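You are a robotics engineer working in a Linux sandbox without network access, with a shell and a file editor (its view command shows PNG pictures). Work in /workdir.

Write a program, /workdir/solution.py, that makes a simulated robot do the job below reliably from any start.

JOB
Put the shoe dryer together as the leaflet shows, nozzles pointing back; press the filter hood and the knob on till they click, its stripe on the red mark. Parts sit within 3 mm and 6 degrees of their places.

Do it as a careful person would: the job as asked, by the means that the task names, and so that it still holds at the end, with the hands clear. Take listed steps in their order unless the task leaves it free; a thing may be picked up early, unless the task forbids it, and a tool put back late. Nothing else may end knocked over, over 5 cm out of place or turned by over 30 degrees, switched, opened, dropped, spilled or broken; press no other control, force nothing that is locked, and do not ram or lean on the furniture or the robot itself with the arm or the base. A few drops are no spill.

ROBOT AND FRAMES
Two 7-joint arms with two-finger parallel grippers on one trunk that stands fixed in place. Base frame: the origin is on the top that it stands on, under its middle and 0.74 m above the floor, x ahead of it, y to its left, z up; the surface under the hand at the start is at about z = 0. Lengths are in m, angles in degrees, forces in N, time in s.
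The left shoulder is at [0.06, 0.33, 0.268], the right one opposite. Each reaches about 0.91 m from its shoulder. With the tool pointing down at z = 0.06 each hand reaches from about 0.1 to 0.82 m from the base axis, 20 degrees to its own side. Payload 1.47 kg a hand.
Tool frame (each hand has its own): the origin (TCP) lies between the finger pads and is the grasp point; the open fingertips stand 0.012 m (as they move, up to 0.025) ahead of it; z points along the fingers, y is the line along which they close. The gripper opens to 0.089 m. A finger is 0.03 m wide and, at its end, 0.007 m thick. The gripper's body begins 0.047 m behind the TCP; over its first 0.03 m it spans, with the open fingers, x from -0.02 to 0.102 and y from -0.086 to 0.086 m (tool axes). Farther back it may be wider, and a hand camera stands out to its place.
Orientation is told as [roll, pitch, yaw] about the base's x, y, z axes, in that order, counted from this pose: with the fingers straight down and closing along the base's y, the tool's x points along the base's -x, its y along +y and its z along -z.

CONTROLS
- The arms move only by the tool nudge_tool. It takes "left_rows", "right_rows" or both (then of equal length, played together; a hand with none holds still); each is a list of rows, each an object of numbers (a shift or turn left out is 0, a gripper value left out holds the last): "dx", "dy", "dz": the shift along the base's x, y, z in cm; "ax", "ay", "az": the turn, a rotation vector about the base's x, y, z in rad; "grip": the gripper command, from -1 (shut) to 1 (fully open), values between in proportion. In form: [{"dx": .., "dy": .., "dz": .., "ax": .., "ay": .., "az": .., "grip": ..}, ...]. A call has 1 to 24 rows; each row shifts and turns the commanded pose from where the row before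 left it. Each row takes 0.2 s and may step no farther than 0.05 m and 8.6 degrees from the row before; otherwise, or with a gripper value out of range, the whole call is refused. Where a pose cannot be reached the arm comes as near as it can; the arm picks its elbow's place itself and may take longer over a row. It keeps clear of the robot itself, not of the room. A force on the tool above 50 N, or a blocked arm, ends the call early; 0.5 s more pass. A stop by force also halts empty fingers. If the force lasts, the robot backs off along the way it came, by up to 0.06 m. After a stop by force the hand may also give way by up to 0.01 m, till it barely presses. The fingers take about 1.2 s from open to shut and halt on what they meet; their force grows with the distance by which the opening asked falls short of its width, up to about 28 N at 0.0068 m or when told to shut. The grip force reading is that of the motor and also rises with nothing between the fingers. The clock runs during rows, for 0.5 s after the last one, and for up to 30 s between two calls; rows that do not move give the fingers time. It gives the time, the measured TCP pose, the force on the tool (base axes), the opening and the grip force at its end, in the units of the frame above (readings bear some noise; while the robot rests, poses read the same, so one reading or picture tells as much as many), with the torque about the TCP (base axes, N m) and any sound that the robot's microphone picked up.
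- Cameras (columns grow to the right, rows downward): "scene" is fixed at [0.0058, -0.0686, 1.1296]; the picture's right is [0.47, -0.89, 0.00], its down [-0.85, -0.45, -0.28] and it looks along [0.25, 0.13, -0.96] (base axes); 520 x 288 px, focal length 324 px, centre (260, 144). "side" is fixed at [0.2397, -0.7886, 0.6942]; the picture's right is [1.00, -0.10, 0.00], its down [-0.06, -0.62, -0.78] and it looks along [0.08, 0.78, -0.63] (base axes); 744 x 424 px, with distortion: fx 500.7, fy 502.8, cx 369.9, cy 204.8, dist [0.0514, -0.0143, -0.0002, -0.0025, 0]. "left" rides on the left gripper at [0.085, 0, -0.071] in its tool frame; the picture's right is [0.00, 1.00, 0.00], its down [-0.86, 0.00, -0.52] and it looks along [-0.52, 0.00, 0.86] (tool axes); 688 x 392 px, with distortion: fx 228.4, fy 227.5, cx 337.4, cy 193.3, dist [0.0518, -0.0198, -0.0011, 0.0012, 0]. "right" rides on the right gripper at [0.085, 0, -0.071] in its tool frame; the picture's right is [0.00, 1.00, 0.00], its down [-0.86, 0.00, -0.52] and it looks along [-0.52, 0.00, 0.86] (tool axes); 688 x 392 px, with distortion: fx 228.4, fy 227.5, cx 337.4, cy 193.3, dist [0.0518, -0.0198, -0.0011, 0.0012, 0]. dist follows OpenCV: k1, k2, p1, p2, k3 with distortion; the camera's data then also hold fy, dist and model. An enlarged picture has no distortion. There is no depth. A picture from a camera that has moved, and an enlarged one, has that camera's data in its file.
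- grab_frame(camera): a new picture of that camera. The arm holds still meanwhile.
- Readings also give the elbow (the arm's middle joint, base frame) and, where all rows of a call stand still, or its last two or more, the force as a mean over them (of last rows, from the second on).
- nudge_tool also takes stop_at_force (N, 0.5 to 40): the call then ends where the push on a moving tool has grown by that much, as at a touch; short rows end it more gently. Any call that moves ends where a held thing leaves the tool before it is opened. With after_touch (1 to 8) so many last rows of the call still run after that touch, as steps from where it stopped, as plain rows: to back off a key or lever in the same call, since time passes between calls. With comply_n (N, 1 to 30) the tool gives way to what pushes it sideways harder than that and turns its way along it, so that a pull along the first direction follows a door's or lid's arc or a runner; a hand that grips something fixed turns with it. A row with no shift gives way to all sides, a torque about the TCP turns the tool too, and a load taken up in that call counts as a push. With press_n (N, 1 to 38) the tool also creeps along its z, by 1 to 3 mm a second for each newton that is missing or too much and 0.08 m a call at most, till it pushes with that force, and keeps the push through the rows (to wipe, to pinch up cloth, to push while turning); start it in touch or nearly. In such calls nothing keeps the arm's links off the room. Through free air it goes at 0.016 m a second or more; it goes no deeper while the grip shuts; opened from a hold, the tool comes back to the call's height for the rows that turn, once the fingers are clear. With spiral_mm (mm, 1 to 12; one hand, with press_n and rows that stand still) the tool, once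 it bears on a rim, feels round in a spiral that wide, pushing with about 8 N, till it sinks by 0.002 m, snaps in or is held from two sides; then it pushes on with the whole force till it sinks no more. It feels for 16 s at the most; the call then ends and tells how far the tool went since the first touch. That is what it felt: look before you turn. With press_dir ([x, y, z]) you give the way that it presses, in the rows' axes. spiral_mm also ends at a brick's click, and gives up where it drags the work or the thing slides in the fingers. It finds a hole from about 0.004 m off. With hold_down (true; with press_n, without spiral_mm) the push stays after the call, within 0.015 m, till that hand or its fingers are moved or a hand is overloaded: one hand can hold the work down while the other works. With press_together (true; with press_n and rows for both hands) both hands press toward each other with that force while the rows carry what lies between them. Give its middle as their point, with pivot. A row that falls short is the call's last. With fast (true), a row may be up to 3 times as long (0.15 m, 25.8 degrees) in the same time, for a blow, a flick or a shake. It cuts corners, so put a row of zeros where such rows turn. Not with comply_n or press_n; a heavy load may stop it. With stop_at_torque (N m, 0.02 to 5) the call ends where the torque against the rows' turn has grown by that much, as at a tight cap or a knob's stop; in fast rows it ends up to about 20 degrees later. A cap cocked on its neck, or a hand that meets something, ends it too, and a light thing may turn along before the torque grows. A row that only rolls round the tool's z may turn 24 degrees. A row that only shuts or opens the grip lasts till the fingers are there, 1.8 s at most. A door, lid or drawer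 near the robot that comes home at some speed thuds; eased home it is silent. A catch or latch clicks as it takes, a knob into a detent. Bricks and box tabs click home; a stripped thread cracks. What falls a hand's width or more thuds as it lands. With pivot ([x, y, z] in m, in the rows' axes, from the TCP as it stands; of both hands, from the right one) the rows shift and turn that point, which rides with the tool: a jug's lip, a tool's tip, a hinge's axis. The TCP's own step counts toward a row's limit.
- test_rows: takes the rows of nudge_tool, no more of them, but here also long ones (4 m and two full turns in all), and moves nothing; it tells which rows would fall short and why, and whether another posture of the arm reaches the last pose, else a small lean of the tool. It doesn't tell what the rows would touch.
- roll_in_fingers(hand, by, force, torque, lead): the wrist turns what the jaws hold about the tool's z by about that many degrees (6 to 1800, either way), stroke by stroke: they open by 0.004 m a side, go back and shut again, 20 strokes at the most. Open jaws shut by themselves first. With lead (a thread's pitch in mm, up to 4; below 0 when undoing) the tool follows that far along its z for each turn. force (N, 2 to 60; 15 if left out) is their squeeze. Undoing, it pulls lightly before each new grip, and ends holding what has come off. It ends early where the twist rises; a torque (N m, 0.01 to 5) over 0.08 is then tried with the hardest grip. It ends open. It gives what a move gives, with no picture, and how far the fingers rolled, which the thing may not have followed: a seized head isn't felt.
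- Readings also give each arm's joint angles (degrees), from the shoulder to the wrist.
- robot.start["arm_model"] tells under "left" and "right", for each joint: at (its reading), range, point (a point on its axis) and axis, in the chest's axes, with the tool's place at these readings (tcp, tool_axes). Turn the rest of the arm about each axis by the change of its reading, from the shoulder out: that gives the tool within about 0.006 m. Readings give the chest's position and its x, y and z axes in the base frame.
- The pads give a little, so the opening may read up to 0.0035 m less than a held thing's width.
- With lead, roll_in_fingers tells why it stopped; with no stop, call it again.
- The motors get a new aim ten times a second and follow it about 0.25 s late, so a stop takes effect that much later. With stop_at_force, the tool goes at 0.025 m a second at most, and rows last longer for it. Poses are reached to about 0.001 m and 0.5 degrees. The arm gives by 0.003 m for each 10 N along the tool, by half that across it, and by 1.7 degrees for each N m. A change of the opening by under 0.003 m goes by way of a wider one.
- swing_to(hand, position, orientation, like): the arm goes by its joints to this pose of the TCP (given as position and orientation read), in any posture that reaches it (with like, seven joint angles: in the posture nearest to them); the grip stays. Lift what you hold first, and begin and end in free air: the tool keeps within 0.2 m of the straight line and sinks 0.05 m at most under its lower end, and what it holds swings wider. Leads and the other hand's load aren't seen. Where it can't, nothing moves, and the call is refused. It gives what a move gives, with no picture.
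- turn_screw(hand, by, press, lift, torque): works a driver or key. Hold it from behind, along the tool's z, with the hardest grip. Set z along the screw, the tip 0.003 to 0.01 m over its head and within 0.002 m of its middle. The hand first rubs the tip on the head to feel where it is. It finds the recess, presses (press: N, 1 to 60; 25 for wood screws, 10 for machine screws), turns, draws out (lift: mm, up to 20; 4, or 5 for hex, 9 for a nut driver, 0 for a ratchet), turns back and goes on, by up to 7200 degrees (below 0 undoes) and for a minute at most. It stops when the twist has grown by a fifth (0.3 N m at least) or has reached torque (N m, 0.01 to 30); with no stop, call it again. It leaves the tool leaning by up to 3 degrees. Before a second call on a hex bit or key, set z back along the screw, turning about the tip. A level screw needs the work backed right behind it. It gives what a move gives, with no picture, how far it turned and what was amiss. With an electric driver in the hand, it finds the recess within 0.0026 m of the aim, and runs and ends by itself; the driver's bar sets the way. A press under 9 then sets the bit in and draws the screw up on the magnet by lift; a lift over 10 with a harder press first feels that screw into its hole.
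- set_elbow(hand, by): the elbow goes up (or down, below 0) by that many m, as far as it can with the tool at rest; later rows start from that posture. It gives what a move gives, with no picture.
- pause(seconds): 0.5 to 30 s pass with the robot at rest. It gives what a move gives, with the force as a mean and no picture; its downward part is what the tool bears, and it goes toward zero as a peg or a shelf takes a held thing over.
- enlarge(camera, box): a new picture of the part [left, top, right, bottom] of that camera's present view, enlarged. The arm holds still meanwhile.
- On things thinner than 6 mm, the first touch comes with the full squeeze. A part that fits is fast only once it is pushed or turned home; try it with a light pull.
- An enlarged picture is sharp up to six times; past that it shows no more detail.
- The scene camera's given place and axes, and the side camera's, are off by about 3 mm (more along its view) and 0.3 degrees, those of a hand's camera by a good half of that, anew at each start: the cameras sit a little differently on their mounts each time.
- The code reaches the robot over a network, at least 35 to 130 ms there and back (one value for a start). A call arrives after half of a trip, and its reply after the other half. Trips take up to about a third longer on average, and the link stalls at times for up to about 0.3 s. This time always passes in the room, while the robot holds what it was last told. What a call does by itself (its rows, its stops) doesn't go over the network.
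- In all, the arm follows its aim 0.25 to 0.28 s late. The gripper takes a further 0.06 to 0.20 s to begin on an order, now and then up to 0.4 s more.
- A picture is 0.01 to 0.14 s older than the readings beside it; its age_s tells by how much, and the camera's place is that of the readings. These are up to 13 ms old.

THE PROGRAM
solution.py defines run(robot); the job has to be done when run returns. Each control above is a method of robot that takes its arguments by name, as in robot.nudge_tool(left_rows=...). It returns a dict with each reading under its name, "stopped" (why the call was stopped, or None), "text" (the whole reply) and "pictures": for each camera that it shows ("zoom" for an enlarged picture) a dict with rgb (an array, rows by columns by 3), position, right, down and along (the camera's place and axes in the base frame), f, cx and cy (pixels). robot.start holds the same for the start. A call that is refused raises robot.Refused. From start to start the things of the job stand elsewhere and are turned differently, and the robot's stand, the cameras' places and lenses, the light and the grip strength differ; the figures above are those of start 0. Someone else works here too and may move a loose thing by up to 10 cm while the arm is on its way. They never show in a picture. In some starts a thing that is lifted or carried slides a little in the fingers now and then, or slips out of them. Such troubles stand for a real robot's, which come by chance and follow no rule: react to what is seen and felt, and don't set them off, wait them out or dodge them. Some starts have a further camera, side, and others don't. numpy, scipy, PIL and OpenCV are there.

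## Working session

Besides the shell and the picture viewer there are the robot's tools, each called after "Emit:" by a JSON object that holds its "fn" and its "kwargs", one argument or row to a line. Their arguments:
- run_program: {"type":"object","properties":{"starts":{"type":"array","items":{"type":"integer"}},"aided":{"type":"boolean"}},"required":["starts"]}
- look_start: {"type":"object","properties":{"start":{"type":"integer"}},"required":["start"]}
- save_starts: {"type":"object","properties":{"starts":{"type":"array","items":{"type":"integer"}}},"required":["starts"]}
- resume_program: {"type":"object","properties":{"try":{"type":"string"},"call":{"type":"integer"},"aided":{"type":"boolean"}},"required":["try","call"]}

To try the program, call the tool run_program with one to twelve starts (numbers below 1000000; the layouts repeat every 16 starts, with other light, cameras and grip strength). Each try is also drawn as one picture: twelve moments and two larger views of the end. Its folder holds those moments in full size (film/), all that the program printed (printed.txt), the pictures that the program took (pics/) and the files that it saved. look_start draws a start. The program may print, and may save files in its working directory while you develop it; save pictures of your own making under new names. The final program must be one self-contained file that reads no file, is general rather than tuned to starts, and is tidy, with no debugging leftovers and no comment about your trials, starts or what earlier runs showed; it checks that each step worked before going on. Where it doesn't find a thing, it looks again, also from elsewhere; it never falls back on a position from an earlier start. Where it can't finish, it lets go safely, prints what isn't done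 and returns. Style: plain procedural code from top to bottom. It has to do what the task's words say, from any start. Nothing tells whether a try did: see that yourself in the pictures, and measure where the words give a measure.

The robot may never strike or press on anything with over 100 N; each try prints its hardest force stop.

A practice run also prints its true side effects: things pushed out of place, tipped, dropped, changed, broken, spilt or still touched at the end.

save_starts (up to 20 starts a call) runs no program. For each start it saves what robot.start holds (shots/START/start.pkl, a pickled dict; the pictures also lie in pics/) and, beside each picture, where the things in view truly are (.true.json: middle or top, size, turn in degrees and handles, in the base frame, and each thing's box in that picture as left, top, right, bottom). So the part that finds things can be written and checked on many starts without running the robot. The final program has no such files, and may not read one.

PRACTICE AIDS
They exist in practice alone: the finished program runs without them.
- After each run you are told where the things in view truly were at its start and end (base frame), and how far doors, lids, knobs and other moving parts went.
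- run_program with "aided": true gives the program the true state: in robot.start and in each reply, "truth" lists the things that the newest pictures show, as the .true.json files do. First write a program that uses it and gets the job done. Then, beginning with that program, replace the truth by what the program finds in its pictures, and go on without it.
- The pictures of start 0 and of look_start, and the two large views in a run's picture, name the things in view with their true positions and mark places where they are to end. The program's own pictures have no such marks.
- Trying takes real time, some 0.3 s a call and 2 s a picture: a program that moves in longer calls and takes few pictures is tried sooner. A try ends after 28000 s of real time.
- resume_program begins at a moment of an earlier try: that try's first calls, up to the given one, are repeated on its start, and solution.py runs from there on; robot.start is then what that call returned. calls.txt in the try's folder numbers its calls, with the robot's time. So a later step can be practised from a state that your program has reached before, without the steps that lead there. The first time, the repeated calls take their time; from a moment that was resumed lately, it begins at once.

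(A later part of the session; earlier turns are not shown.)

```bash
cd /workdir; cat src/c_eyes.py
```

```text
# ---------------------------------------------------------------- pictures

def camera_pose(picture):
    return pose(1000 * np.array(picture["position"]), np.c_[picture["right"], picture["down"], picture["along"]])


def take_shot(hand, around=None):
    """An undistorted picture from a hand: its whole view, or the part of it that shows these points."""
    lens = S.robot.start["pictures"][hand]
    size = np.array(lens["rgb"].shape[1::-1])
    middle, half = size / 2, size / 2
    if around is not None:
        seen = moved(inv(tool(hand) @ S.mount[hand]), around)
        pixels = (lens["f"] * seen[:, :2] / np.maximum(seen[:, 2:], 20) + (lens["cx"], lens["cy"])).clip(0, size)
        half = size * np.clip((np.ptp(pixels, axis=0) / size).max() * 1.05, 1 / 6, 1) / 2
        middle = np.clip((pixels.min(0) + pixels.max(0)) / 2, half, size - half)
    box = np.r_[middle - half, middle + half].round().astype(int).tolist()
    picture = command("enlarge", camera=hand, box=box)["pictures"]["zoom"]
    shot = SimpleNamespace(hand=hand, rgb=picture["rgb"], f=picture["f"], tool=tool(hand), smooth={},
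                           centre=np.array([picture["cx"], picture["cy"]]) - 0.5, fingers=finger_pieces(opening(hand)))
    shot.opening = opening(hand); dev_shot(shot)  #dev
    return shot


def surroundings(T, kind, margin):
    """The corners of a box around a thing."""
    return moved(T, box_points((kind.corners.min(0) - margin, kind.corners.max(0) + margin), 1000))


def eye(shot):
    """The pose of the camera that took a shot."""
    return shot.tool @ S.mount[shot.hand]


def project(shot, points):
    seen = moved(inv(eye(shot)), points)
    return shot.centre + shot.f * seen[..., :2] / np.maximum(seen[..., 2:], 1)


def colours_at(shot, pixels, blur):
    blur = round(4 * blur) / 4
    if blur not in shot.smooth:
        shot.smooth[blur] = cv2.GaussianBlur(shot.rgb.astype(np.float32), (0, 0), blur)
    return cv2.remap(shot.smooth[blur], pixels.astype(np.float32), None, cv2.INTER_LINEAR, None, cv2.BORDER_REPLICATE)


def viewpoint(hand, target, distance, yaw, pitch):
    """The tool pose that puts a point in the middle of the hand's picture."""
    camera = pose(rotation=pointing_down(yaw, pitch)) @ S.mount[hand]
    return pose(target - camera[:3, 3] - distance * camera[:3, 2], pointing_down(yaw, pitch))


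# ---------------------------------------------------------------- fitting a shape to pictures

def hidden(pieces, T, shot, points, margin):
    """Which points lie behind these convex pieces, grown by a margin and set at pose T."""
    start = moved(inv(T), eye(shot)[:3, 3])
    rays = moved(inv(T), points) - start
    result = np.zeros(len(points), bool)
    for piece in pieces:
        share = np.clip(rays @ (piece.middle - start) / (rays ** 2).sum(1), 0, 1)
        near = norm(start + share[:, None] * rays - piece.middle, axis=1) < piece.radius + margin
        if near.any():
            slope = rays[near] @ piece.planes[:, :3].T + 1e-9
            crossing = (margin - piece.planes @ np.r_[start, 1]) / slope
            result[near] |= np.where(slope < 0, crossing, 0).max(1) < np.where(slope > 0, crossing, 1).min(1).clip(max=1)
    return result


def seen_edges(shot, kind, T, others):
    """The edge points of a thing that a picture shows, with their pixels and outward directions."""
    sight = moved(inv(T), eye(shot)[:3, 3]) - kind.points
    index = np.flatnonzero(((kind.front * sight).sum(1) > 0) & ((kind.back * sight).sum(1) < 0))
    points = moved(T, kind.points[index])
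    pixels = project(shot, points)
    scale = shot.f / moved(inv(eye(shot)), points)[:, 2]
    shown = ((pixels > 4) & (pixels < np.array(shot.rgb.shape[1::-1]) - 5)).all(1) & (scale > kind.scales[index])
    for pieces, at, margin in [(shot.fingers, shot.tool, 1.2), (kind.pieces, T, -0.6)] + [
            (other.kind.pieces, other.pose, 1) for other in others]:
        shown[shown] = ~hidden(pieces, at, shot, points[shown], margin)
    index, points, pixels, scale = index[shown], points[shown], pixels[shown], scale[shown]
    along = unit(project(shot, points + 0.1 * kind.tangents[index] @ T[:3, :3].T) - pixels)
    return SimpleNamespace(count=len(index), points=points, pixels=pixels, along=along, scale=scale,
                           outward=along @ [[0, 1], [-1, 0]], colours=kind.colours[index])


def likeness(shots, kind, T, others):
    """How well the pictures' edges run along a thing's edges, from about 0 to 1, and how many points tell."""
    marks = [np.zeros(0)]
    for shot in shots:
        edges = seen_edges(shot, kind, T, others)
        if edges.count:
            blur = max(0.75, 0.4 * np.median(edges.scale))
            steps = blur * np.stack([edges.outward, -edges.outward, edges.along, -edges.along], 1)
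            around = colours_at(shot, edges.pixels[:, None] + steps, blur)
            across, along = around[:, 1] - around[:, 0], around[:, 3] - around[:, 2]
            a, b = (across * edges.colours).sum(1), (along * edges.colours).sum(1)
            a2, b2 = (across ** 2).mean(1), (along ** 2).mean(1)
            marks.append(np.where(edges.colours.any(1), a * abs(a) / (a * a + b * b + 30), (a2 - b2) / (a2 + b2 + 30)))
    marks = np.concatenate(marks)
    return marks.sum() / (len(marks) + 10), len(marks)


def edge_offsets(shot, edges, reach):
    """How far outward of each edge point the picture's edge lies, and how clear it is."""
    span = max(2.5, reach * np.median(edges.scale))
    step = max(0.75, span / 8)
    offsets = step * np.arange(-int(span / step) - 2, int(span / step) + 3)
    line = colours_at(shot, edges.pixels[:, None] + offsets[:, None] * edges.outward[:, None], step)
    change = line[:, :-2] - line[:, 2:]
    strength = np.where(edges.colours.any(1)[:, None], (change * edges.colours[:, None]).sum(2), norm(change, axis=2) * 0.6)
    before, here, after = strength[:, :-2], strength[:, 1:-1], strength[:, 2:]
    peaks = np.where((here >= before) & (here > after) & (here > 0), here, 0)
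    best = np.arange(edges.count), (np.sqrt(peaks) * np.exp(-(offsets[2:-2] / span) ** 2)).argmax(1)
    between = (before - after)[best] / np.minimum(2 * (before - 2 * here + after)[best], -1e-6)
    return (offsets[2:-2][best[1]] + step * between.clip(-1, 1)) / edges.scale, peaks[best] ** 2 / (peaks[best] ** 2 + 36)


def leverage(frame, points, directions):
    """How far points go along these directions for each mm and degree that a frame moves."""
    R = frame[:3, :3]
    return np.c_[directions @ R, np.radians(np.cross(points - frame[:3, 3], directions) @ R)]


STANDING, LYING = (30, 30, 0, 0, 0, 30), (30, 30, 10, 10, 10, 30)


def fit(shots, kind, T, others, reaches, freedom=STANDING, frame=None, calibrate=False):
    """Move a pose until the thing's edges lie on the pictures' edges, seeking them within each reach in turn.

    freedom tells how far it may well be off, along and about the axes of the frame. With calibrate, the
    mount of the camera that took the pictures is put right as well.
    """
    frame = pose(T[:3, 3]) if frame is None else frame
    spread = np.r_[freedom, np.array([2, 2, 3, 0.3, 0.3, 0.3]) * calibrate]
    total = np.zeros(12)
    for reach in reaches:
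        rows = [np.zeros((0, 15))]
        for shot in shots:
            edges = seen_edges(shot, kind, T, others)
            if edges.count:
                offset, clear = edge_offsets(shot, edges, reach)
                slant = -((edges.pixels - shot.centre) * edges.outward).sum(1) / shot.f
                directions = np.c_[edges.outward, slant] @ eye(shot)[:3, :3].T
                rows.append(np.c_[leverage(frame, edges.points, directions), -leverage(eye(shot), edges.points, directions),
                                  offset, clear, np.hypot(0.2, 0.3 / edges.scale)])
        rows = np.concatenate(rows)
        effect, (offset, clear, noise) = rows[:, :12] * spread, rows[:, 12:].T
        x = np.zeros(12)
        for tolerance in np.geomspace(reach / 2, reach / 6, 5):
            weight = 0.1 * clear / noise ** 2 / (1 + ((offset - effect @ x) / np.maximum(noise, tolerance)) ** 2)
            x = np.linalg.solve((effect.T * weight) @ effect + np.eye(12), effect.T @ (weight * offset) - total)
        total += x
        T = frame @ twist((x * spread)[:6]) @ inv(frame) @ T
        if calibrate:
            S.mount[shots[0].hand] = S.mount[shots[0].hand] @ twist((x * spread)[6:])
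    return T


def fit_standing(shots, kind, T, others, reach):
    """Fit a thing that rests on the table, whichever way it is turned."""
    T = fit(shots, kind, T, others, (reach, reach / 2))
    middle = pose(moved(T, kind.middle))
    turns = (0, 180) if kind is BASE else range(-12 * (kind.symmetry // 24), kind.symmetry // 2, 12)
    T = likeliest(shots, kind, [middle @ level(0, 0, 0, yaw) @ inv(middle) @ T for yaw in turns], others)
    T = fit(shots, kind, T, others, (reach / 2, 3, 2))
    if kind in (FILTER, HOOD):  # their stripes also match when they are off by one or two
        T = likeliest(shots, kind, [T @ level(x, 0) for x in np.arange(-15, 15.1, 0.5)], others)
    return fit(shots, kind, T, others, (2, 1.5))


def likeliest(shots, kind, poses, others):
    return max(poses, key=lambda T: likeness(shots, kind, T, others)[0])
```

```bash
cd /workdir; cat src/d_search.py; cat src/e_plan.py
```

```text
# ---------------------------------------------------------------- searching the table

MAP_CORNER, MAP_SIZE = np.array([-200, -900]), np.array([1200, 1800])
TALLEST, NEAR_EDGE = 280, -30


def map_shape(cell):
    return tuple(MAP_SIZE[::-1] // cell)


def map_places(cell):
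    return MAP_CORNER + cell * np.indices(map_shape(cell))[::-1].transpose(1, 2, 0)


def from_above(shot, image, z, cell, outside=0):
    """What an image of a shot holds for each cell of a map at height z."""
    plane = np.array([[cell, 0, MAP_CORNER[0]], [0, cell, MAP_CORNER[1]], [0, 0, z], [0, 0, 1]])
    lens = np.array([[shot.f, 0, shot.centre[0]], [0, shot.f, shot.centre[1]], [0, 0, 1]])
    return cv2.warpPerspective(image.astype(np.float32), lens @ (inv(eye(shot)) @ plane)[:3], map_shape(cell)[::-1],
                               flags=cv2.INTER_NEAREST | cv2.WARP_INVERSE_MAP, borderValue=outside)


def paint(image, points, value):
    """Raise an image to this value within the convex outline of the points."""
    hull = cv2.convexHull(points.round().clip(-5000, 5000).astype(np.int32))
    x, y, width, height = cv2.boundingRect(hull)
    window = image[max(y, 0):max(y + height, 0), max(x, 0):max(x + width, 0)]
    if window.size:
        inside = cv2.fillConvexPoly(np.zeros(window.shape, np.uint8), hull - (max(x, 0), max(y, 0)), 1) > 0
        window[inside] = np.maximum(window[inside], value)


def sort_colours(shot, overview):
    """Note which pixels of a wide picture pass the hand, show the table, or have the colour of each kind of part.

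    Colours are taken relative to the table's, which an overview shows.
    """
    height, width = shot.rgb.shape[:2]
    rays = (np.mgrid[:width:4, :height:4].T + 1.5 - shot.centre) / shot.f
    ends = moved(eye(shot), 200 * np.c_[rays.reshape(-1, 2), np.ones(rays.size // 2)])
    passing = ~hidden(shot.fingers, shot.tool, shot, ends, 3).reshape(rays.shape[:2])
    shot.free = np.kron(passing, np.ones((4, 4), bool))[:height, :width]
    smooth = cv2.GaussianBlur(shot.rgb, (0, 0), 0.8)
    logs = np.log(smooth + np.float32(4))
    tint = np.dstack([logs[..., 0] - logs[..., 1], logs[..., 2] - logs[..., 1], logs[..., 1]])
    if overview:
        u, v = project(shot, np.mgrid[80:500:6, -450:450:6, 0:1].reshape(3, -1).T).astype(int).T
        inside = (u >= 0) & (u < width) & (v >= 0) & (v < height)
        samples = tint[v[inside], u[inside]][shot.free[v[inside], u[inside]]]
        S.tint[shot.hand] = np.median(samples[samples[:, 1] < np.percentile(samples[:, 1], 60)], 0)
    red, blue, bright = (tint - S.tint[shot.hand]).transpose(2, 0, 1)
    spot = logs[..., 1] - np.log(cv2.medianBlur(smooth[..., 1].copy(), 61) + np.float32(4))

    def ramp(value, none, full):
        return np.clip((value - none) / (full - none), 0, 1)

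    shot.table = shot.free & (abs(red - 0.01) < 0.055) & (abs(blue + 0.02) < 0.12) & (bright > -1.1)
    grey = ramp(red, -0.3, -0.2) * ramp(red, 0.03, -0.02) * ramp(blue, 0.03, 0.11)
    yellow = ramp(abs(red - 0.02), 0.16, 0.08) * ramp(blue, 0.14, 0.07) * ramp(np.maximum(spot, -blue), 0.08, 0.22)
    shot.hues = {"base": grey * ramp(bright, 0.1, -0.3), "filter": yellow, "filter hood": grey * ramp(bright, -1, -0.6),
                 "cartridge": ramp(blue, 0.3, 0.45) * ramp(red, -0.05, 0.05), "knob": ramp(red, 0.12, 0.3) * ramp(blue, 0.4, 0.3),
                 "long tube": grey, "short tube": grey, "nozzle": ramp(red, -0.2, -0.4) * ramp(blue, 0, 0.1)}
    return shot


def guesses(shots, kind, rest, count, region):
    """Poses on the table where all pictures show a thing's colour inside it and another colour around it.

    rest is how the thing lies; region tells which cells of a 4 mm map come into question.
    """
    corners = moved(rest, kind.corners)
    radius = int(norm(corners[:, :2], axis=1).max() / 4) + 6
    heights = corners[:, 2].min() + np.ptp(corners[:, 2]) * np.array([0.2, 0.5, 0.8])
    layers = []
    for z in heights:
        votes = sum(from_above(shot, shot.hues[kind.name] * shot.free, z, 4) for shot in shots)
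        layers.append((votes / (sum(from_above(shot, shot.free, z, 4) for shot in shots) + 0.3)) ** 2)
    grid = 4 * np.mgrid[-radius:radius + 1, -radius:radius + 1].T.reshape(-1, 2)
    yaws = np.arange(0, kind.symmetry if rest[2, 2] > 0.99 else 360, 6 if kind is BASE else 20)
    matches = np.zeros((len(yaws),) + map_shape(4), np.float32)
    for match, yaw in zip(matches, yaws):
        for layer, z in zip(layers, heights):
            points = moved(inv(level(0, 0, 0, yaw) @ rest), np.c_[grid, np.full(len(grid), z)])
            gap = np.min([(points @ p.planes[:, :3].T + p.planes[:, 3]).max(1) for p in kind.pieces], 0)
            within, around = gap < 0.5, (gap > 6) & (gap < 20)
            pattern = within / max(within.sum(), 1) - around / max(around.sum(), 1)
            match += cv2.filter2D(layer, -1, pattern.reshape(2 * radius + 1, -1)) / 3
    best, found = matches.max(0) * region, []
    while len(found) < count and best.max() > 0.1:
        row, column = np.unravel_index(best.argmax(), best.shape)
        found.append(level(*(MAP_CORNER + (4 * column, 4 * row)), 0, yaws[matches[:, row, column].argmax()]) @ rest)
        cv2.circle(best, (int(column), int(row)), max(8, radius // 2), 0, -1)
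    return found


def far_edge(shots):
    """The x at which the table ends and the wall begins."""
    votes = sum(from_above(shot, shot.table, 0, 4) for shot in shots)
    table = votes > 0.4 * sum(from_above(shot, shot.free, 0, 4) for shot in shots)
    share = table[(-600 - MAP_CORNER[1]) // 4:(600 - MAP_CORNER[1]) // 4].mean(0)
    x = MAP_CORNER[0] + 4 * np.arange(len(share))
    return x[(x > 400) & ((share < 0.05) | (x == x[-1]))][0]


def clutter_map(shots, things):
    """A 2 mm map of how high anything else may stand: the room that no line of sight to the table crosses."""
    heights = np.arange(0, TALLEST, 10)
    clear = np.zeros((len(heights),) + map_shape(4), bool)
    for shot in shots:
        known = np.zeros(shot.table.shape, np.float32)
        for thing in things:
            for piece in thing.kind.pieces:
                points = moved(thing.pose, piece.points)
                paint(known, project(shot, points), points[:, 2].max())
        known = cv2.dilate(known, np.ones((7, 7)))
        table = cv2.erode(cv2.medianBlur(shot.table.astype(np.uint8), 3), np.ones((3, 3))) > 0
        ends = np.where(table, 0, np.where((known > 0) & shot.free, known, np.inf))
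        for layer, z in zip(clear, heights):
            layer |= from_above(shot, ends, z, 4, np.inf) <= z
    clutter = np.where(clear, 0, heights[:, None, None] + 10).max(0).astype(np.float32)
    clutter = cv2.resize(clutter, map_shape(2)[::-1], interpolation=cv2.INTER_NEAREST)
    unknown = widened(height_map(things + fixtures()), 14) == 0
    unknown[:, :(NEAR_EDGE - MAP_CORNER[0]) // 2] = False
    footing = cv2.resize(np.uint8(~clear[0]), map_shape(2)[::-1], interpolation=cv2.INTER_NEAREST) * unknown
    return clutter * unknown * widened(cv2.morphologyEx(footing, cv2.MORPH_OPEN, np.ones((10, 10))), 30)


def widened(heights, by):
    return cv2.dilate(heights, cv2.getStructuringElement(cv2.MORPH_ELLIPSE, (by + 1, by + 1)))


def fixtures():
    """The robot's own columns and the post of its head."""
    return [SimpleNamespace(kind=COLUMN, pose=level(*shoulder(hand)[:2])) for hand in SIDE] + [
        SimpleNamespace(kind=POST, pose=level(0, 0))]


def height_map(things):
    """A 2 mm map of how high these things stand."""
    heights = np.zeros(map_shape(2), np.float32)
    for thing in things:
        for piece in thing.kind.pieces:
            points = moved(thing.pose, piece.points)
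            paint(heights, (points[:, :2] - MAP_CORNER) / 2, points[:, 2].max())
    return heights


# ---------------------------------------------------------------- planning

SLACK, WIDE_SLACK = 8, 16  # how much wider than a part the fingers open
RUN_UP = 40


def but(*left_out):
    return [thing for thing in S.things if not any(thing is other for other in left_out)]


def ground(things, margins=(2, 6, 14, 60)):
    """Height maps of these things, the robot's stand and the wall, widened by each margin."""
    heights = height_map(things + fixtures())
    heights[:, int(S.wall - MAP_CORNER[0]) // 2:] = 2000
    return [widened(heights, margin) for margin in margins]


def depth_in(heights, points):
    """How deep the deepest of these points lies under a height map."""
    column, row = ((points[:, :2] - MAP_CORNER) / 2).round().astype(int).clip(0, MAP_SIZE // 2 - 1).T
    return (heights[row, column] - points[:, 2]).max()


def clear_of(boxes, margin, kind, T):
    """Whether these boxes of the hand keep clear of a part, with the tool at pose T in the part's frame."""
    body = moved(inv(T), kind.points)
    return not any(((body > np.subtract(low, margin)) & (body < np.add(high, margin))).all(1).any() for low, high in boxes)


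def grasps(kind):
    """The ways to hold a standing part: the tool's pose in the part's frame, the width, and how poor the hold is."""
    found = []
    for closing, width, y, tips, cost in kind.grips:
        points = hand_points(width + 5, min(width + SLACK, FULL_OPENING))
        for yaw, lean in product((closing, closing + 180), (0, -10, 10, -20, 20, -30, 30, -45, 45)):
            R = pointing_down(yaw, lean)
            height = tips + 10 * np.cos(np.radians(lean)) + 15 * abs(np.sin(np.radians(lean)))
            T = pose((0, y, height) + (10 - tips_ahead(width)) * R[:, 2], R)
            if clear_of(HAND_BOXES, 3, kind, T):
                blind = kind is NOZZLE and R[1, 0] > 0
                found.append(SimpleNamespace(pose=T, width=width, points=points, run_up=0, cost=cost + 1.5 * blind))
                found[-1].lean = lean  #dev
    return found


def fallen_grasps(kind):
    """The ways to hold a fallen part, from all around its waists. The hand comes and goes along its fingers."""
    found = []
    for closing, width, y, z in kind.waists:
        points = hand_points(width, min(width + SLACK, FULL_OPENING))
        points = np.r_[points + (0, 0, 2), points - (0, 0, RUN_UP)]
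        for yaw, lean, short in product((closing, closing + 180), range(-180, 180, 15), (0, 5, 10, 15, 21)):
            R = pointing_down(yaw, lean)
            T = pose((0, y, z) + (10 - short - tips_ahead(width)) * R[:, 2], R)
            if clear_of(HAND_BOXES, 3, kind, T) and clear_of(finger_boxes(width + 4, width + SLACK), 0, kind, T):
                found.append(SimpleNamespace(pose=T, width=width, points=points, run_up=RUN_UP, cost=(short / 6) ** 2))
                found[-1].lean = (yaw, lean, short)  #dev
    return found


def crowding(points, maps):
    """The cost of how near these points of the hand come to other things."""
    touching, close, near = (depth_in(heights, points) > 0 for heights in maps[:3])
    return np.inf if touching else 4 * close + near + min(12, max(0, depth_in(S.clutter, points)) / 4)


def strain(hand, T, maps):
    """The cost of how hard a pose is for the arm, and of going straight up from there."""
    total = 0
    for at in (T, raised(T, 120)):
        q, cost = postures(hand, at)
        if not len(q):
            return np.inf
        elbow, wrist, _ = arm_at(hand, q[0])
        forearm = np.linspace(wrist, (wrist + elbow) / 2, 4) - (0, 0, 60)
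        own, other = (norm((moved(at, (0, 0, -0.6 * WRIST[2])) - shoulder(hand) * (1, side, 1))[:2]) for side in (1, -1))
        total += cost[0] + (max(0, 205 - own) / 20) ** 2 + (max(0, 290 - other) / 25) ** 2
        total += max(0, depth_in(maps[3], forearm)) + max(0, depth_in(S.clutter, forearm)) / 4
    failures = sum(arm == hand and norm(apart(at, T)[0]) < 150 and norm(apart(at, T)[1]) < 8 for arm, at in S.failed)
    return total / 2 + max(0, -T[1, 3] * SIDE[hand] - 100) / 60 + 12 * failures


def effort(hand, grasp, at, maps):
    """The cost of holding a part by this grasp while the part is at this pose."""
    T = at @ grasp.pose
    tilt = np.degrees(np.arccos(np.clip(-T[2, 2], -1, 1)))
    if tilt > 66 or abs(T[2, 1]) > 0.6:
        return np.inf
    cost = grasp.cost / 2 + tilt / 20 + (tilt / 35) ** 2 + 20 * T[2, 1] ** 2 + crowding(moved(T, grasp.points), maps)
    return cost + strain(hand, T, maps) if np.isfinite(cost) else cost


def free_spots(thing):
    """A roomy spot on the table for each hand, and one for both."""
    taken = np.maximum(ground(but(thing), (0,))[0], S.clutter) > 0
    room = 2 * cv2.distanceTransform(np.uint8(~taken), cv2.DIST_L2, 5)
    places = map_places(2)
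    scores = [np.minimum(room, 110) - (norm(places - (380, y), axis=2) / 50) ** 2 for y in (-280, 0, 280)]
    return [places.reshape(-1, 2)[score.argmax()] for score in scores]


def best_moves(thing, holds, targets, totals, finals):
    """The cheapest moves by a table of costs, with a row for each target and a column for each hold."""
    return [SimpleNamespace(thing=thing, hand=holds[j][0], grasp=holds[j][1], to=targets[i], final=i < finals, cost=totals[i, j])
            for i, j in zip(*np.unravel_index(totals.argsort(None)[:40], totals.shape)) if totals[i, j] < 60]


def moves(thing, goals, by_way_of_table):
    """The moves that take a standing part to one of these goals, or to a spot where it can be held anew."""
    maps = ground(but(thing))
    holds = [(hand, grasp) for grasp in grasps(thing.kind) for hand in SIDE]
    start = np.array([effort(*hold, thing.pose, maps) for hold in holds])
    wanted = by_way_of_table | (start < start.min() + 12)
    ends = [goal @ level(0, 0, 0, yaw) for goal in goals for yaw in range(0, 360, max(thing.kind.symmetry, 90))]
    stops = [level(*spot, 0, yaw) for spot in free_spots(thing) for yaw in range(0, 360, 45)] if by_way_of_table else []
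    costs = np.array([[effort(*hold, at, maps) if use else np.inf for hold, use in zip(holds, wanted)] for at in ends + stops])
    onward = np.r_[np.zeros(len(ends)), 8 + (costs[len(ends):, None] + costs[:len(ends)]).min((1, 2), initial=np.inf)]
    return best_moves(thing, holds, ends + stops, start + costs + onward[:, None], len(ends))


def righting_moves(thing):
    """The moves that set a fallen part down on a free spot, as nearly upright as the hand can turn it."""
    maps, kind, spots = ground(but(thing)), thing.kind, free_spots(thing)
    holds = [(hand, grasp) for grasp in fallen_grasps(kind) for hand in SIDE]
    start = np.array([effort(*hold, thing.pose, maps) for hold in holds])
    found = []
    for tip, spin in sorted(kind.rests, key=lambda rest: abs(rest[0])):
        if min((move.cost for move in found), default=np.inf) < 20 + abs(tip) / 3:
            break
        rest = resting(kind, tip, spin)
        turning = [j for j in start.argsort() if start[j] < 40 and (rest @ holds[j][1].pose)[2, 2] < -0.4
                   and abs((rest @ holds[j][1].pose)[2, 1]) < 0.1
                   and moved(rest @ holds[j][1].pose, holds[j][1].points)[:, 2].min() > 0][:24]
        stops = [level(*spot, 0, yaw) @ rest for spot in spots for yaw in range(0, 360, 30)]
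        costs = np.array([[start[j] + effort(*holds[j], at, maps) for j in turning] for at in stops])
        for move in best_moves(thing, [holds[j] for j in turning], stops, costs, 0):
            move.cost += abs(tip) / 3
            found.append(move)
    return sorted(found, key=lambda move: move.cost)


def route(hand, T, lowest):
    """The height and the stops of a way to a pose, no higher than it takes to keep the hand and its load clear."""
    ends, load, here = postures(hand, T)[0], load_of(hand), tool(hand)
    points = np.r_[hand_points(opening(hand), opening(hand))[::3], box_points(((-55, -55, -330), (55, 55, -250)), 30)]
    if load:
        points = np.r_[points, moved(load.held, load.kind.points[::5])]
    heights = np.maximum(ground(but(load), (24,))[0], S.clutter).clip(0 if load else 140) + (42 if load else 30)
    routes = []
    for height in range(int(lowest), max(int(lowest), TRAVEL_HEIGHT) + 40, 25) if len(ends) else ():
        first, last = (raised(end, max(0, height - end[2, 3])) for end in (here, T))
        q_first, q_last = nearest_posture(hand, first, joints(hand)), nearest_posture(hand, last, ends[0])
        if q_first is None or q_last is None:
            continue
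        halfway = pose((first[:3, 3] + last[:3, 3]) / 2 - (50, 0, 0), arm_at(hand, (q_first + q_last) / 2)[2][:3, :3])
        q_half = nearest_posture(hand, halfway, (q_first + q_last) / 2)
        for stops in ([(last, q_last)], [(halfway, q_half), (last, q_last)])[:1 if q_half is None else 2]:
            path = [q_first] + [q for _, q in stops]
            depths = [depth_in(heights, moved(arm_at(hand, q)[2], points))
                      for a, b in zip(path, path[1:]) for q in np.linspace(a, b, int(abs(b - a).max() / 4) + 3)[1:-1]]
            routes.append((np.clip(depths, 0, 100).sum() + height / 50 + 2 * len(stops), height, stops))
        if routes[-1][0] < height / 50 + 4.1:
            break
    for cost, height, stops in sorted(routes, key=lambda way: way[0])[:1]: log('  travel', hand, 'h', height, 'stops', len(stops), 'hit %.0f' % (cost - height / 50 - 2 * len(stops)), stops[-1][1].round())  #dev
    return min(routes, key=lambda way: way[0], default=(0, 0, []))[1:]


def travel(hand, T):
    """Go up, over and down to a pose; where the arm finds no way, try a higher one. Tells whether it got there."""
    lowest = min(tool(hand)[2, 3], T[2, 3])
    for _ in range(3):
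        height, stops = route(hand, T, lowest)
        if stops and rise(hand, height) and all(swing(hand, at, q) for at, q in stops):
            arrived = stops[-1][0][2, 3] < T[2, 3] + 1 or glide(hand, T)
            return arrived and norm(apart(tool(hand), T)[0]) < 8
        lowest = min(max(height, lowest) + 120, TRAVEL_HEIGHT)
    return False


def load_of(hand):
    return next((thing for thing in S.things if thing.hand == hand), None)


def park(hand):
    if norm(apart(tool(hand), parking(hand))[0]) > 10 and not travel(hand, parking(hand)):
        rise(hand, TRAVEL_HEIGHT)
        swing(hand, parking(hand))


def other_hand(hand):
    return "left" if hand == "right" else "right"
```

```bash
cd /workdir; cat src/f_job.py
```

```text
# ---------------------------------------------------------------- the survey

PARTS = [(NOZZLE, 4), (LONG_TUBE, 2), (SHORT_TUBE, 2), (HOOD, 1), (FILTER, 1), (CARTRIDGE, 1), (KNOB, 1)]


def wide_shots(views):
    """Pictures from camera places (x, y, z, yaw, pitch) that are given for the left hand and mirrored for the right."""
    shots = []
    for hand in SIDE:
        set_opening(hand, FULL_OPENING)
        for x, y, z, yaw, pitch in views:
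            R = pointing_down(yaw * SIDE[hand], pitch)
            if travel(hand, pose((x, y * SIDE[hand], z) - R @ S.mount[hand][:3, 3], R)):
                shots.append(sort_colours(take_shot(hand), True))
        park(hand)
    return shots


def close_shots(spot, radius):
    """A wide and an enlarged picture of a spot from each of three sides."""
    maps, points = ground(S.things, (20, 30, 50, 60)), hand_points(FULL_OPENING, FULL_OPENING)
    near = spot + box_points((np.full(3, -20), np.full(3, 20)), 25)
    wide, enlarged = [], []
    for side in (180, 60, 300):
        views = []
        for hand, yaw, pitch, distance in product(SIDE, (-40, 0, 40), (-12, 5, 20), (260, 340, 420)):
            view = SimpleNamespace(hand=hand, tool=viewpoint(hand, spot, distance, side + yaw, pitch))
            blocked = np.any([hidden(thing.kind.pieces, thing.pose, view, near, 0) for thing in S.things + fixtures()], 0)
            views.append((crowding(moved(view.tool, points), maps) + strain(hand, view.tool, maps) + 15 * blocked.mean()
                          + distance / 40 + abs(yaw) / 30 + pitch / 15, view))
        cost, view = min(views, key=lambda item: item[0])
        log('  view', view.hand, cost)  #dev
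        if cost < 30:
            park(other_hand(view.hand))
            set_opening(view.hand, FULL_OPENING)
            if travel(view.hand, view.tool):
                wide.append(sort_colours(take_shot(view.hand), False))
                enlarged.append(take_shot(view.hand, spot + radius * np.r_[np.eye(3), -np.eye(3)]))
    return wide, enlarged


def middle_of(thing):
    return moved(thing.pose, thing.kind.middle)


def best_shots(shots, kind, T):
    return sorted(shots, key=lambda shot: -seen_edges(shot, kind, T, S.things).count / norm(eye(shot)[:3, 3] - T[:3, 3]) ** 2)[:4]


def loose(kind, T):
    return SimpleNamespace(kind=kind, pose=T, place=None, hand=None, clicked=False)


def open_cells(things):
    """The cells of a 4 mm map that lie on the table and aren't taken by these things."""
    return (ground(things, (2,))[0][::2, ::2] == 0) & (map_places(4)[..., 0] > NEAR_EDGE)


def search(shots, kind, count, poses, riders=()):
    """Add up to so many things of a kind that stand near these poses. riders are parts that are set into it."""
    found = []
    for T in poses:
        best = best_shots(shots, kind, T)
        T = fit_standing(best, kind, T, S.things, 12)
        others = S.things + [loose(rider.kind, T @ rider.place) for rider in riders]
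        found.append((likeness(best, kind, T, others)[0], loose(kind, T)))
    taken = []  #dev
    for score, thing in sorted(found, key=lambda item: -item[0]):
        if all(norm(middle_of(thing) - middle_of(other)) > 25 for other in S.things):
            taken.append(round(float(score), 2))  #dev
            if count and score > (0.22 if kind is BASE else 0.38):
                S.things.append(thing)
                count -= 1
                taken.append(dev_error(thing))  #dev
    log('search', kind.name, taken[:11])  #dev


def fallen_poses(wide, sharp, kind, count, floors):
    """Poses in which a part may lie, any way up, with their scores. floors are heights, each with its map cells."""
    found = []
    for (tip, spin), (floor, cells) in product(kind.rests, floors):
        if spin < kind.symmetry and cells.any():
            for T in guesses(wide, kind, raised(resting(kind, tip, spin), floor), count, cells):
                middle, shots = pose(moved(T, kind.middle)), best_shots(sharp, kind, T)
                for at in (T, middle @ level(0, 0, 0, 180) @ inv(middle) @ T):
                    at = fit(shots, kind, at, S.things, (12, 6), (30, 30, 3, 2, 2, 30), middle)
                    at = fit(shots, kind, at, S.things, (10, 5, 3), LYING, middle)
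                    found.append((likeness(shots, kind, at, S.things)[0] - 0.04 * (tip == 180), at))
    return sorted(found, key=lambda item: -item[0])


def inspect(kind, T):
    """Look from close by at where a part may be. If it is there, any way up, add it and tell so."""
    DEV.tag = 'inspect ' + kind.name  #dev
    spot, floor = moved(T, kind.middle), moved(T, kind.corners)[:, 2].min()
    wide, sharp = close_shots(spot, norm(np.ptp(kind.corners, axis=0)) / 2 + 25)
    if not wide:
        return False
    near = norm(map_places(4) - spot[:2], axis=2) < 60
    T = fit(sharp, kind, T, S.things, (10, 5, 3), LYING, pose(spot))
    poses = fallen_poses(wide, sharp, kind, 2, [(0, near)] + [(floor, near)] * int(floor > 10))
    score, T = max(poses + [(likeness(sharp, kind, T, S.things)[0] - 0.04, T)], key=lambda item: item[0])
    log('inspect', kind.name, spot, len(wide), score, [(round(float(s), 2), int(np.degrees(np.arccos(T[2, 2].clip(-1, 1))))) for s, T in poses[:5]])  #dev
    if score < 0.45:
        return False
    thing = loose(kind, fit(sharp, kind, T, S.things, (3, 2, 1.5), LYING))
    (x, y, z), yaw = thing.pose[:3, 3], np.degrees(np.arctan2(thing.pose[1, 0], thing.pose[0, 0]))
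    if thing.pose[2, 2] > 0.98 and z < 5:
        thing.pose = fit_standing(sharp, kind, level(x, y, 0, yaw), S.things, 6)
    for place in [place for other, places in STEPS if other is kind and kind not in CLICKING for place in places]:
        if in_place(kind, thing.pose, S.base.pose @ place):
            thing.place = place
    S.things.append(thing)
    log('  found', show(thing.pose), dev_error(thing))  #dev
    return True


def in_place(kind, T, goal):
    shift = (T - goal)[:3, 3]
    yaw = np.degrees(np.arctan2(*(inv(goal) @ T)[1::-1, 0]))
    twisted = kind is not CARTRIDGE and abs((yaw + kind.symmetry / 2) % kind.symmetry - kind.symmetry / 2) > 5
    return norm(shift[:2]) < 3.5 and abs(shift[2]) < 2.5 and T[2, 2] > 0.996 and not twisted


def seek(shots, kind, count, hints):
    """Inspect the likeliest spots on the table and on the base until so many parts of a kind have turned up."""
    deck, cells, spots = height_map([S.base])[::2, ::2] > 0, open_cells(but(S.base)), []
    poses = fallen_poses(shots, shots, kind, count + 4, [(0, cells & ~deck), (DECK + 10, cells & deck)])
    for T in hints + [T for score, T in poses if score > 0.2]:
        spot = moved(T, kind.middle)
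        if count and len(spots) < 4 and all(norm(spot - other) > 45 for other in spots):
            spots.append(spot)
            count -= inspect(kind, T)


def has_fallen(thing):
    return thing.place is None and (thing.pose[2, 2] < 0.999 or thing.pose[2, 3] > 1)


def missing():
    counts = [(kind, count - sum(thing.kind is kind for thing in S.things)) for kind, count in PARTS]
    return [(kind, count) for kind, count in counts if count]


def survey():
    """Find the base, the loose parts and the room that other things take.

    At first all parts stand upright. Later, one that has left its spot may lie any way up and is inspected.
    """
    DEV.tag = 'survey'  #dev
    shots = wide_shots([(330, 440, 550, 180, 28), (280, 450, 540, 90, 20), (360, 150, 550, 180, 28), (150, 80, 500, 240, 25)])
    need(shots, "the hands can't get over the table")
    S.wall = far_edge(shots)
    shots += wide_shots([(S.wall - 170, 380, 500, 180, 10), (S.wall - 170, 80, 500, 180, 10)])
    known, S.things = S.things, []
    placed = [thing for thing in known if thing.place is not None]
    search(shots, BASE, 1, [thing.pose for thing in known[:1]] + guesses(shots, BASE, np.eye(4), 3, open_cells([])), placed)
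    if not S.things:
        S.things = known
        raise Trouble("the base is not to be seen")
    S.base = S.things[0]
    S.things += placed
    move_base(S.base.pose)
    for views in ([], [(220, 560, 430, 120, 10), (430, 480, 430, 220, 10), (S.wall - 220, 230, 450, 140, 0), (260, 170, 430, 150, 10)]):
        if views and missing():
            log('MISSING', [(k.name, c) for k, c in missing()])  #dev
            shots += wide_shots(views)
        for kind, count in missing():
            poses = [thing.pose for thing in known if thing.kind is kind and thing.place is None and not has_fallen(thing)]
            search(shots, kind, count, poses if known else guesses(shots, kind, np.eye(4), count + 10, open_cells(S.things)))
        S.clutter = clutter_map(shots, S.things)
        for kind, count in missing() if known or views else []:
            seek(shots, kind, count, [thing.pose for thing in known if thing.kind is kind and has_fallen(thing)])
            S.clutter = clutter_map(shots, S.things)
    log('wall', S.wall, 'found', len(S.things))  #dev
    return shots


def move_base(T):
    S.base.pose = T
    for thing in S.things:
        if thing.place is not None:
            thing.pose = T @ thing.place


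def calibrate(hand, survey_shots):
    """Look at the base from several sides to learn where it is and how this hand's camera sits."""
    DEV.tag = 'calibrate'  #dev
    shots = [shot for shot in survey_shots if shot.hand == hand]
    for yaw, pitch, distance in ((180, 25, 360), (100, 0, 320), (260, 0, 320), (180, -10, 300)):
        T = viewpoint(hand, middle_of(S.base), distance, yaw, pitch)
        if strain(hand, T, ground(S.things)) < 6 and travel(hand, T):
            shots.append(take_shot(hand, surroundings(S.base.pose, BASE, 5)))
    park(hand)
    move_base(fit(shots, BASE, S.base.pose, but(S.base), (8, 4, 2.5, 1.5, 1.5), calibrate=True))
    log('calibrated', hand, len(shots), show(inv(DEV.mount[hand]) @ S.mount[hand]).tolist(), dev_error(S.base), [round(float(likeness([s], BASE, S.base.pose, but(S.base))[0]), 2) for s in shots])  #dev


# ---------------------------------------------------------------- handling one part

def top_of(thing):
    return moved(thing.pose, thing.kind.corners)[:, 2].max()


def go_to(hand, T):
    if not travel(hand, T):
        S.failed.append((hand, T))
        raise Trouble(f"the {hand} hand didn't get to where it should")


def still_held(thing):
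    thing.pose = tool(thing.hand) @ thing.held
    if opening(thing.hand) < 8:
        S.things = but(thing)
        raise Trouble(f"the {thing.kind.name} slipped from the fingers")


def pick(move):
    """Look at a part from close by and take it. Tells whether it lay as planned; if not, it's left there."""
    thing, hand, grasp, kind = move.thing, move.hand, move.grasp, move.thing.kind
    DEV.tag = 'pick ' + kind.name  #dev
    maps, planned, back = ground(but(thing)), thing.pose @ grasp.pose, level(0, 0, -grasp.run_up)
    wide = min(grasp.width + WIDE_SLACK, FULL_OPENING)
    roomy = crowding(moved(planned, hand_points(grasp.width + 5, wide)), maps) < crowding(moved(planned, grasp.points), maps) + 2
    above = max(top_of(thing) + 45 - (planned @ back)[2, 3], 20)
    set_opening(hand, wide if roomy else grasp.width + SLACK)
    go_to(hand, raised(planned @ back, above))
    shots = [take_shot(hand, surroundings(thing.pose, kind, 25))]
    if has_fallen(thing):
        seen = fit(shots, kind, thing.pose, but(thing), (4, 2, 1.5), (1, 1, 0, 0, 0, 1))
    else:
        seen = fit_standing(shots, kind, thing.pose, but(thing), 8)
    log('look', show(seen @ inv(thing.pose))[5], (seen - thing.pose)[:2, 3], *likeness(shots, kind, seen, but(thing)), 'roomy', roomy, dev_error(thing, seen))  #dev
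    if likeness(shots, kind, seen, but(thing))[0] < 0.3:
        S.things = but(thing)
        raise Trouble(f"the {kind.name} is not where it was seen")
    thing.pose, T = seen, seen @ grasp.pose
    if norm(apart(planned, T)[0]) > 12 or norm(apart(planned, T)[1]) > 20:
        return False
    way = [T @ back] * (grasp.run_up > 0) + [T @ level(0, 0, -8) if grasp.run_up else raised(T, 8), T]
    if not (glide(hand, raised(T @ back, above - 15)) and all(glide(hand, at, touch=6) for at in way)
            and norm(apart(tool(hand), T)[0]) < 3):
        log('blocked', *apart(T, tool(hand)))  #dev
        S.failed.append((hand, T))
        glide(hand, T @ back)
        raise Trouble(f"the way to the {kind.name} is blocked")
    set_opening(hand, 0)
    shots = [take_shot(hand, surroundings(thing.pose, kind, 10))]
    thing.pose = fit(shots, kind, thing.pose, but(thing), (3, 1.5, 1), (1, 1, 0, 0, 0, 1))
    log('closed', opening(hand), S.readings[hand + '_grip_force'], show(inv(seen) @ thing.pose), likeness(shots, kind, thing.pose, but(thing))[0], dev_error(thing))  #dev
    thing.hand, thing.grasp, thing.held = hand, grasp, inv(tool(hand)) @ thing.pose
    if abs(opening(hand) - grasp.width) > 5:
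        let_go(thing)
        S.things = but(thing)
        S.failed.append((hand, T))
        raise Trouble(f"the fingers missed the {kind.name}")
    glide(hand, raised(tool(hand), 25))
    still_held(thing)
    return True


def between_pads(hand):
    """A frame in the middle of the grip whose y is the closing direction and whose z points down."""
    T = tool(hand)
    across = unit(np.cross(T[:3, 1], (0, 0, -1)))
    return pose(moved(T, (0, 0, 12)), np.c_[across, T[:3, 1], np.cross(across, T[:3, 1])])


def measure_held(thing):
    """See how a part sits in the fingers: it may have slid or tipped between the pads."""
    hand, kind = thing.hand, thing.kind
    still_held(thing)
    shots, others, pads = [take_shot(hand, surroundings(thing.pose, kind, 14))], but(thing), between_pads(hand)
    options = [(likeness(shots, kind, thing.pose, others)[0], thing.pose)]
    drops = np.arange(0, max(top_of(thing) - pads[2, 3] + 14, 10), 4)
    for tips, freedom, doubt in (((0,), (0.4, 0, 4, 0, 0.6, 0), 0.05), ((0, -9, 9, -18, 18), (2, 0.3, 3, 0, 5, 1), 0.11)):
        for drop, tip in product(drops, tips):
            T = pads @ twist((0, 0, drop, 0, tip, 0)) @ inv(pads) @ thing.pose
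            T = fit(shots, kind, T, others, (5, 2.5, 1.5, 1), freedom, pads)
            options.append((likeness(shots, kind, T, others)[0] - doubt - (drop + abs(tip)) / 500, T))
    old = thing.pose  #dev
    thing.pose = max(options, key=lambda option: option[0])[1]
    thing.held = inv(tool(hand)) @ thing.pose
    log('held', options[0][0], max(o[0] for o in options[1:1 + len(drops)]), max(o[0] for o in options[1 + len(drops):]), 'SLID' if old is not thing.pose else '', show(inv(pads) @ thing.pose @ inv(old) @ pads) if old is not thing.pose else '', opening(hand), dev_error(thing))  #dev


def gap_above(thing, goal):
    still_held(thing)
    return thing.pose[2, 3] - goal[2, 3]


def lower(thing, goal, entry):
    """Let a held part down into its place until it bears. Tells how far above the place that is."""
    hand, T = thing.hand, goal @ inv(thing.held)
    if glide(hand, raised(T, entry + 12), touch=6) and glide(hand, raised(T, entry + 4), touch=6):
        if glide(hand, raised(T, max(entry - 5, 2)), 2, touch=6):
            glide(hand, raised(T, -6), 2, touch=5)
    log('  lowered', *dev_state(hand, T))  #dev
    return gap_above(thing, goal)


def let_go(thing):
    hand, thing.hand = thing.hand, None
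    set_opening(hand, min(max(opening(hand), thing.grasp.width) + SLACK, FULL_OPENING))
    log('  open', S.readings[hand + '_contact_force'])  #dev
    if thing.grasp.run_up:
        glide(hand, tool(hand) @ level(0, 0, -thing.grasp.run_up), 10)
    need(rise(hand, top_of(thing) + 50), "the hand can't get clear")


def set_down(thing, to):
    """Put a held part on the table. One that had fallen is inspected again, as it may settle or topple."""
    DEV.tag = 'set down ' + thing.kind.name  #dev
    go_to(thing.hand, raised(to @ inv(thing.held), 40))
    measure_held(thing)
    lower(thing, to, 0)
    let_go(thing)
    thing.pose = to
    if thing.grasp.run_up:
        S.things = but(thing)
        need(inspect(thing.kind, to), f"the {thing.kind.name} didn't stay where it was put")


def find_base(hand, around):
    shots = [take_shot(hand), take_shot(hand, around)]
    seen = fit(shots, BASE, S.base.pose, but(S.base), (5, 2.5, 1.5, 1))
    log('base', show(inv(S.base.pose) @ seen)[[0, 1, 5]], *likeness(shots, BASE, seen, but(S.base)), dev_error(S.base, seen))  #dev
    score, count = likeness(shots, BASE, seen, but(S.base))
    if count > 150:
        parts = [likeness(shots, thing.kind, thing.pose, but(thing))[0] for thing in S.things if thing.place is not None]
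        need(score > 0.2 or max(parts, default=0) > 0.5, "the base is not where it was")
    if count > 150 and score > 0.2:
        move_base(seen)
    return shots


def seat_for(thing, place, shots):
    """Where a part has to go. A nozzle follows its tube, which has some play in its socket."""
    goal = S.base.pose @ place
    if thing.kind is NOZZLE:
        tube = min(but(thing, S.base), key=lambda other: norm((other.pose[:3, 3] - goal[:3, 3])[:2]))
        seen = fit(shots, tube.kind, tube.pose, but(tube), (4, 2, 1.5, 1), (1.5, 1.5, 0, 0, 0, 3))
        log('tube', show(inv(tube.pose) @ seen)[[0, 1, 5]], *likeness(shots, tube.kind, seen, but(tube)))  #dev
        goal = seen @ inv(tube.pose) @ goal
    return goal


def insert(thing, place):
    """Carry a held part to its place on the base, set it in and let go."""
    hand, kind = thing.hand, thing.kind
    DEV.tag = 'insert ' + kind.name  #dev
    go_to(hand, raised(S.base.pose @ place @ inv(thing.held), kind.entry + 35))
    for attempt in range(4):
        measure_held(thing)
        goal = seat_for(thing, place, find_base(hand, surroundings(S.base.pose @ place, kind, 25)))
        S.clicked = False
        gap = lower(thing, goal, kind.entry)
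        if gap > 2.5 and kind.entry + 3 > gap and not S.clicked:
            glide(hand, raised(goal @ inv(thing.held), -6), 1, touch=12)
            gap = gap_above(thing, goal)
            log('  pushed', *dev_state(hand, goal @ inv(thing.held)))  #dev
        if attempt and abs(gap - kind.entry) < 4:
            command("nudge_tool", **{hand + "_rows": [{"dz": 0}] * 8}, press_n=10, press_dir=[0, 0, -1], spiral_mm=4)
            log('  spiral', *dev_state(hand, goal @ inv(thing.held)))  #dev
        if kind in CLICKING and not S.clicked and gap < 6:
            glide(hand, raised(goal @ inv(thing.held), -4), 1, touch=10)
            log('  clicked', S.clicked, *dev_state(hand, goal @ inv(thing.held)))  #dev
        measure_held(thing)
        log('  seat', *apart(goal, thing.pose), S.clicked)  #dev
        if S.clicked or in_place(kind, thing.pose, goal):
            thing.place, thing.pose = place, goal
            let_go(thing)
            thing.clicked = S.clicked
            return
        need(glide(hand, raised(tool(hand), kind.entry + 25 - gap_above(thing, goal))), f"the {kind.name} is stuck")
    raise Trouble(f"the {kind.name} doesn't go into its place")


def press_home(thing, hand):
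    """Press on a part's top with shut fingers until it clicks."""
    DEV.tag = 'press ' + thing.kind.name  #dev
    maps, points = ground(but(thing)), hand_points(0, 0)
    tops = [pose((*middle_of(thing)[:2], top_of(thing) + tips_ahead(0)), pointing_down(yaw)) for yaw in range(0, 360, 30)]
    T = min(tops, key=lambda top: crowding(moved(top, points), maps) + strain(hand, top, maps))
    set_opening(hand, 0)
    go_to(hand, raised(T, 30))
    S.clicked = False
    for force in (20, 36):
        if not S.clicked and glide(hand, raised(T, 10), touch=6):
            glide(hand, raised(T, -16), 1.5, touch=force)
            log('  top press', force, S.clicked, *dev_state(hand, T))  #dev
    rise(hand, T[2, 3] + 40)
    thing.clicked = S.clicked
    set_opening(hand, FULL_OPENING)


def check(thing, hand):
    """Make sure by eye that a part sits in its place."""
    DEV.tag = 'check ' + thing.kind.name  #dev
    shots = find_base(hand, surroundings(thing.pose, thing.kind, 25))[1:]
    seen = fit(shots, thing.kind, thing.pose, but(thing), (5, 2.5, 1.5, 1), (3, 3, 1.5, 1.5, 1.5, 6))
    score = likeness(shots, thing.kind, seen, but(thing))[0]
    log('check', show(inv(thing.pose) @ seen), score, dev_error(thing))  #dev
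    if not thing.clicked and (score < 0.2 or not in_place(thing.kind, seen, thing.pose)):
        thing.place = None
        raise Trouble(f"the {thing.kind.name} doesn't sit in its place")


# ---------------------------------------------------------------- the job

CLICKING = (HOOD, KNOB)
INNER, OUTER = SOCKETS[1:3], SOCKETS[::3]
STEPS = [(FILTER, [level(*TRAY, DECK)]), (HOOD, [level(*TRAY, DECK)]), (CARTRIDGE, [level(*WELL, DECK)]),
         (KNOB, [level(*DIAL, DECK)]), (LONG_TUBE, [level(*at, DECK) for at in INNER]),
         (SHORT_TUBE, [level(*at, DECK) for at in OUTER]),
         (NOZZLE, [level(*at, DECK + SHORT_TUBE.shoulder) for at in OUTER]),
         (NOZZLE, [level(*at, DECK + LONG_TUBE.shoulder) for at in INNER])]


def open_steps():
    """The leaflet's steps that are still to do, each with its empty places."""
    steps = [(kind, [place for place in places if not any(
        thing.kind is kind and thing.place is not None and norm(apart(thing.place, place)[0]) < 1 for thing in S.things)])
        for kind, places in STEPS]
    return [(kind, places) for kind, places in steps if places]


def awkwardness(thing):
    """How hard a loose part would be to take with the whole dryer standing beside it."""
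    dryer = [SimpleNamespace(kind=kind, pose=S.base.pose @ place) for kind, places in STEPS for place in places]
    maps = ground([S.base] + dryer)
    return min(effort(hand, grasp, thing.pose, maps) for grasp in grasps(thing.kind) for hand in SIDE)


def first_in_reach(options):
    for move in options[:30]:
        park(other_hand(move.hand))
        ends = [at @ move.grasp.pose for at in (move.thing.pose, move.to)]
        if all(in_reach(move.hand, raised(T, by)) for T in ends for by in (0, 100)):
            return move
        log('  out of reach', move.hand, move.cost, move.grasp.lean)  #dev
    return None


def choose_move(kind, places):
    """The next move. Fallen parts are stood up first; of the others, the most awkward one with an easy way goes first."""
    for thing in filter(has_fallen, S.things):
        if move := first_in_reach(righting_moves(thing)):
            return move
        log('NO WAY to right', thing.kind.name, show(thing.pose))  #dev
    things = sorted((thing for thing in S.things if thing.kind is kind and thing.place is None and not has_fallen(thing)),
                    key=awkwardness, reverse=True)
    need(things, f"no standing {kind.name} is to be seen")
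    goals = [S.base.pose @ place for place in places]
    move = first_in_reach([move for thing in things for move in moves(thing, goals, False) if move.cost < 12])
    move = move or first_in_reach(sorted((move for thing in things for move in moves(thing, goals, True)), key=lambda m: m.cost))
    need(move, f"there is no way to take the {kind.name}")
    return move


def advance(kind, places):
    """Make the next move of a step."""
    move = choose_move(kind, places)
    thing = move.thing
    log('====', thing.kind.name, move.hand, 'cost', move.cost, 'lean', move.grasp.lean, 'width', move.grasp.width, 'final', move.final, thing.pose[:2, 3], '' if move.final else show(move.to))  #dev
    place = inv(S.base.pose) @ move.to
    if not pick(move):
        return
    if not move.final:
        return set_down(thing, move.to)
    dev_slip(thing)  #dev
    insert(thing, place)
    if kind in CLICKING and not thing.clicked:
        press_home(thing, move.hand)
    check(thing, move.hand)


def clear_hands():
    """Put down what the hands hold, and take them out of the way."""
    for hand in SIDE:
        if thing := load_of(hand):
            still_held(thing)
            park(other_hand(hand))
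            grasp = SimpleNamespace(pose=inv(thing.held), points=thing.grasp.points, cost=0)
            maps = ground(but(thing))
            spots = [level(*spot, 0, yaw) @ resting(thing.kind, *rest) for spot in free_spots(thing)
                     for yaw in range(0, 360, 30) for rest in thing.kind.rests]
            set_down(thing, min(spots, key=lambda at: effort(hand, grasp, at, maps) + 30 * (at[2, 2] < 0.99)))
    for hand in SIDE:
        rise(hand, 300)
        park(hand)


def run(robot):
    S.robot, S.readings = robot, robot.start
    S.mount = {hand: inv(tool(hand)) @ camera_pose(robot.start["pictures"][hand]) for hand in SIDE}
    DEV.mount = dict(S.mount)  #dev
    S.things, S.failed, S.tint, S.clicked = [], [], {}, False
    S.wall, S.clutter = 560, np.full(map_shape(2), TALLEST, np.float32)
    for hand in SIDE:
        rise(hand, TRAVEL_HEIGHT)
    for hand in list(SIDE) + ["left"]:
        if norm(apart(tool(hand), parking(hand))[0]) > 10:
            swing(hand, parking(hand))
    calibrated = False
    for attempt in range(14):
        try:
            clear_hands()
            shots = survey()
            for hand in () if calibrated else SIDE:
                calibrate(hand, shots)
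            calibrated = True
            for _ in range(30):
                if open_steps():
                    advance(*open_steps()[0])
            break
        except Trouble as trouble:
            print("Trouble:", trouble)
            log('TROUBLE', trouble)  #dev
    clear_hands()
    for kind, places in open_steps():
        print(f"Not done: {len(places)} x {kind.name}")
```

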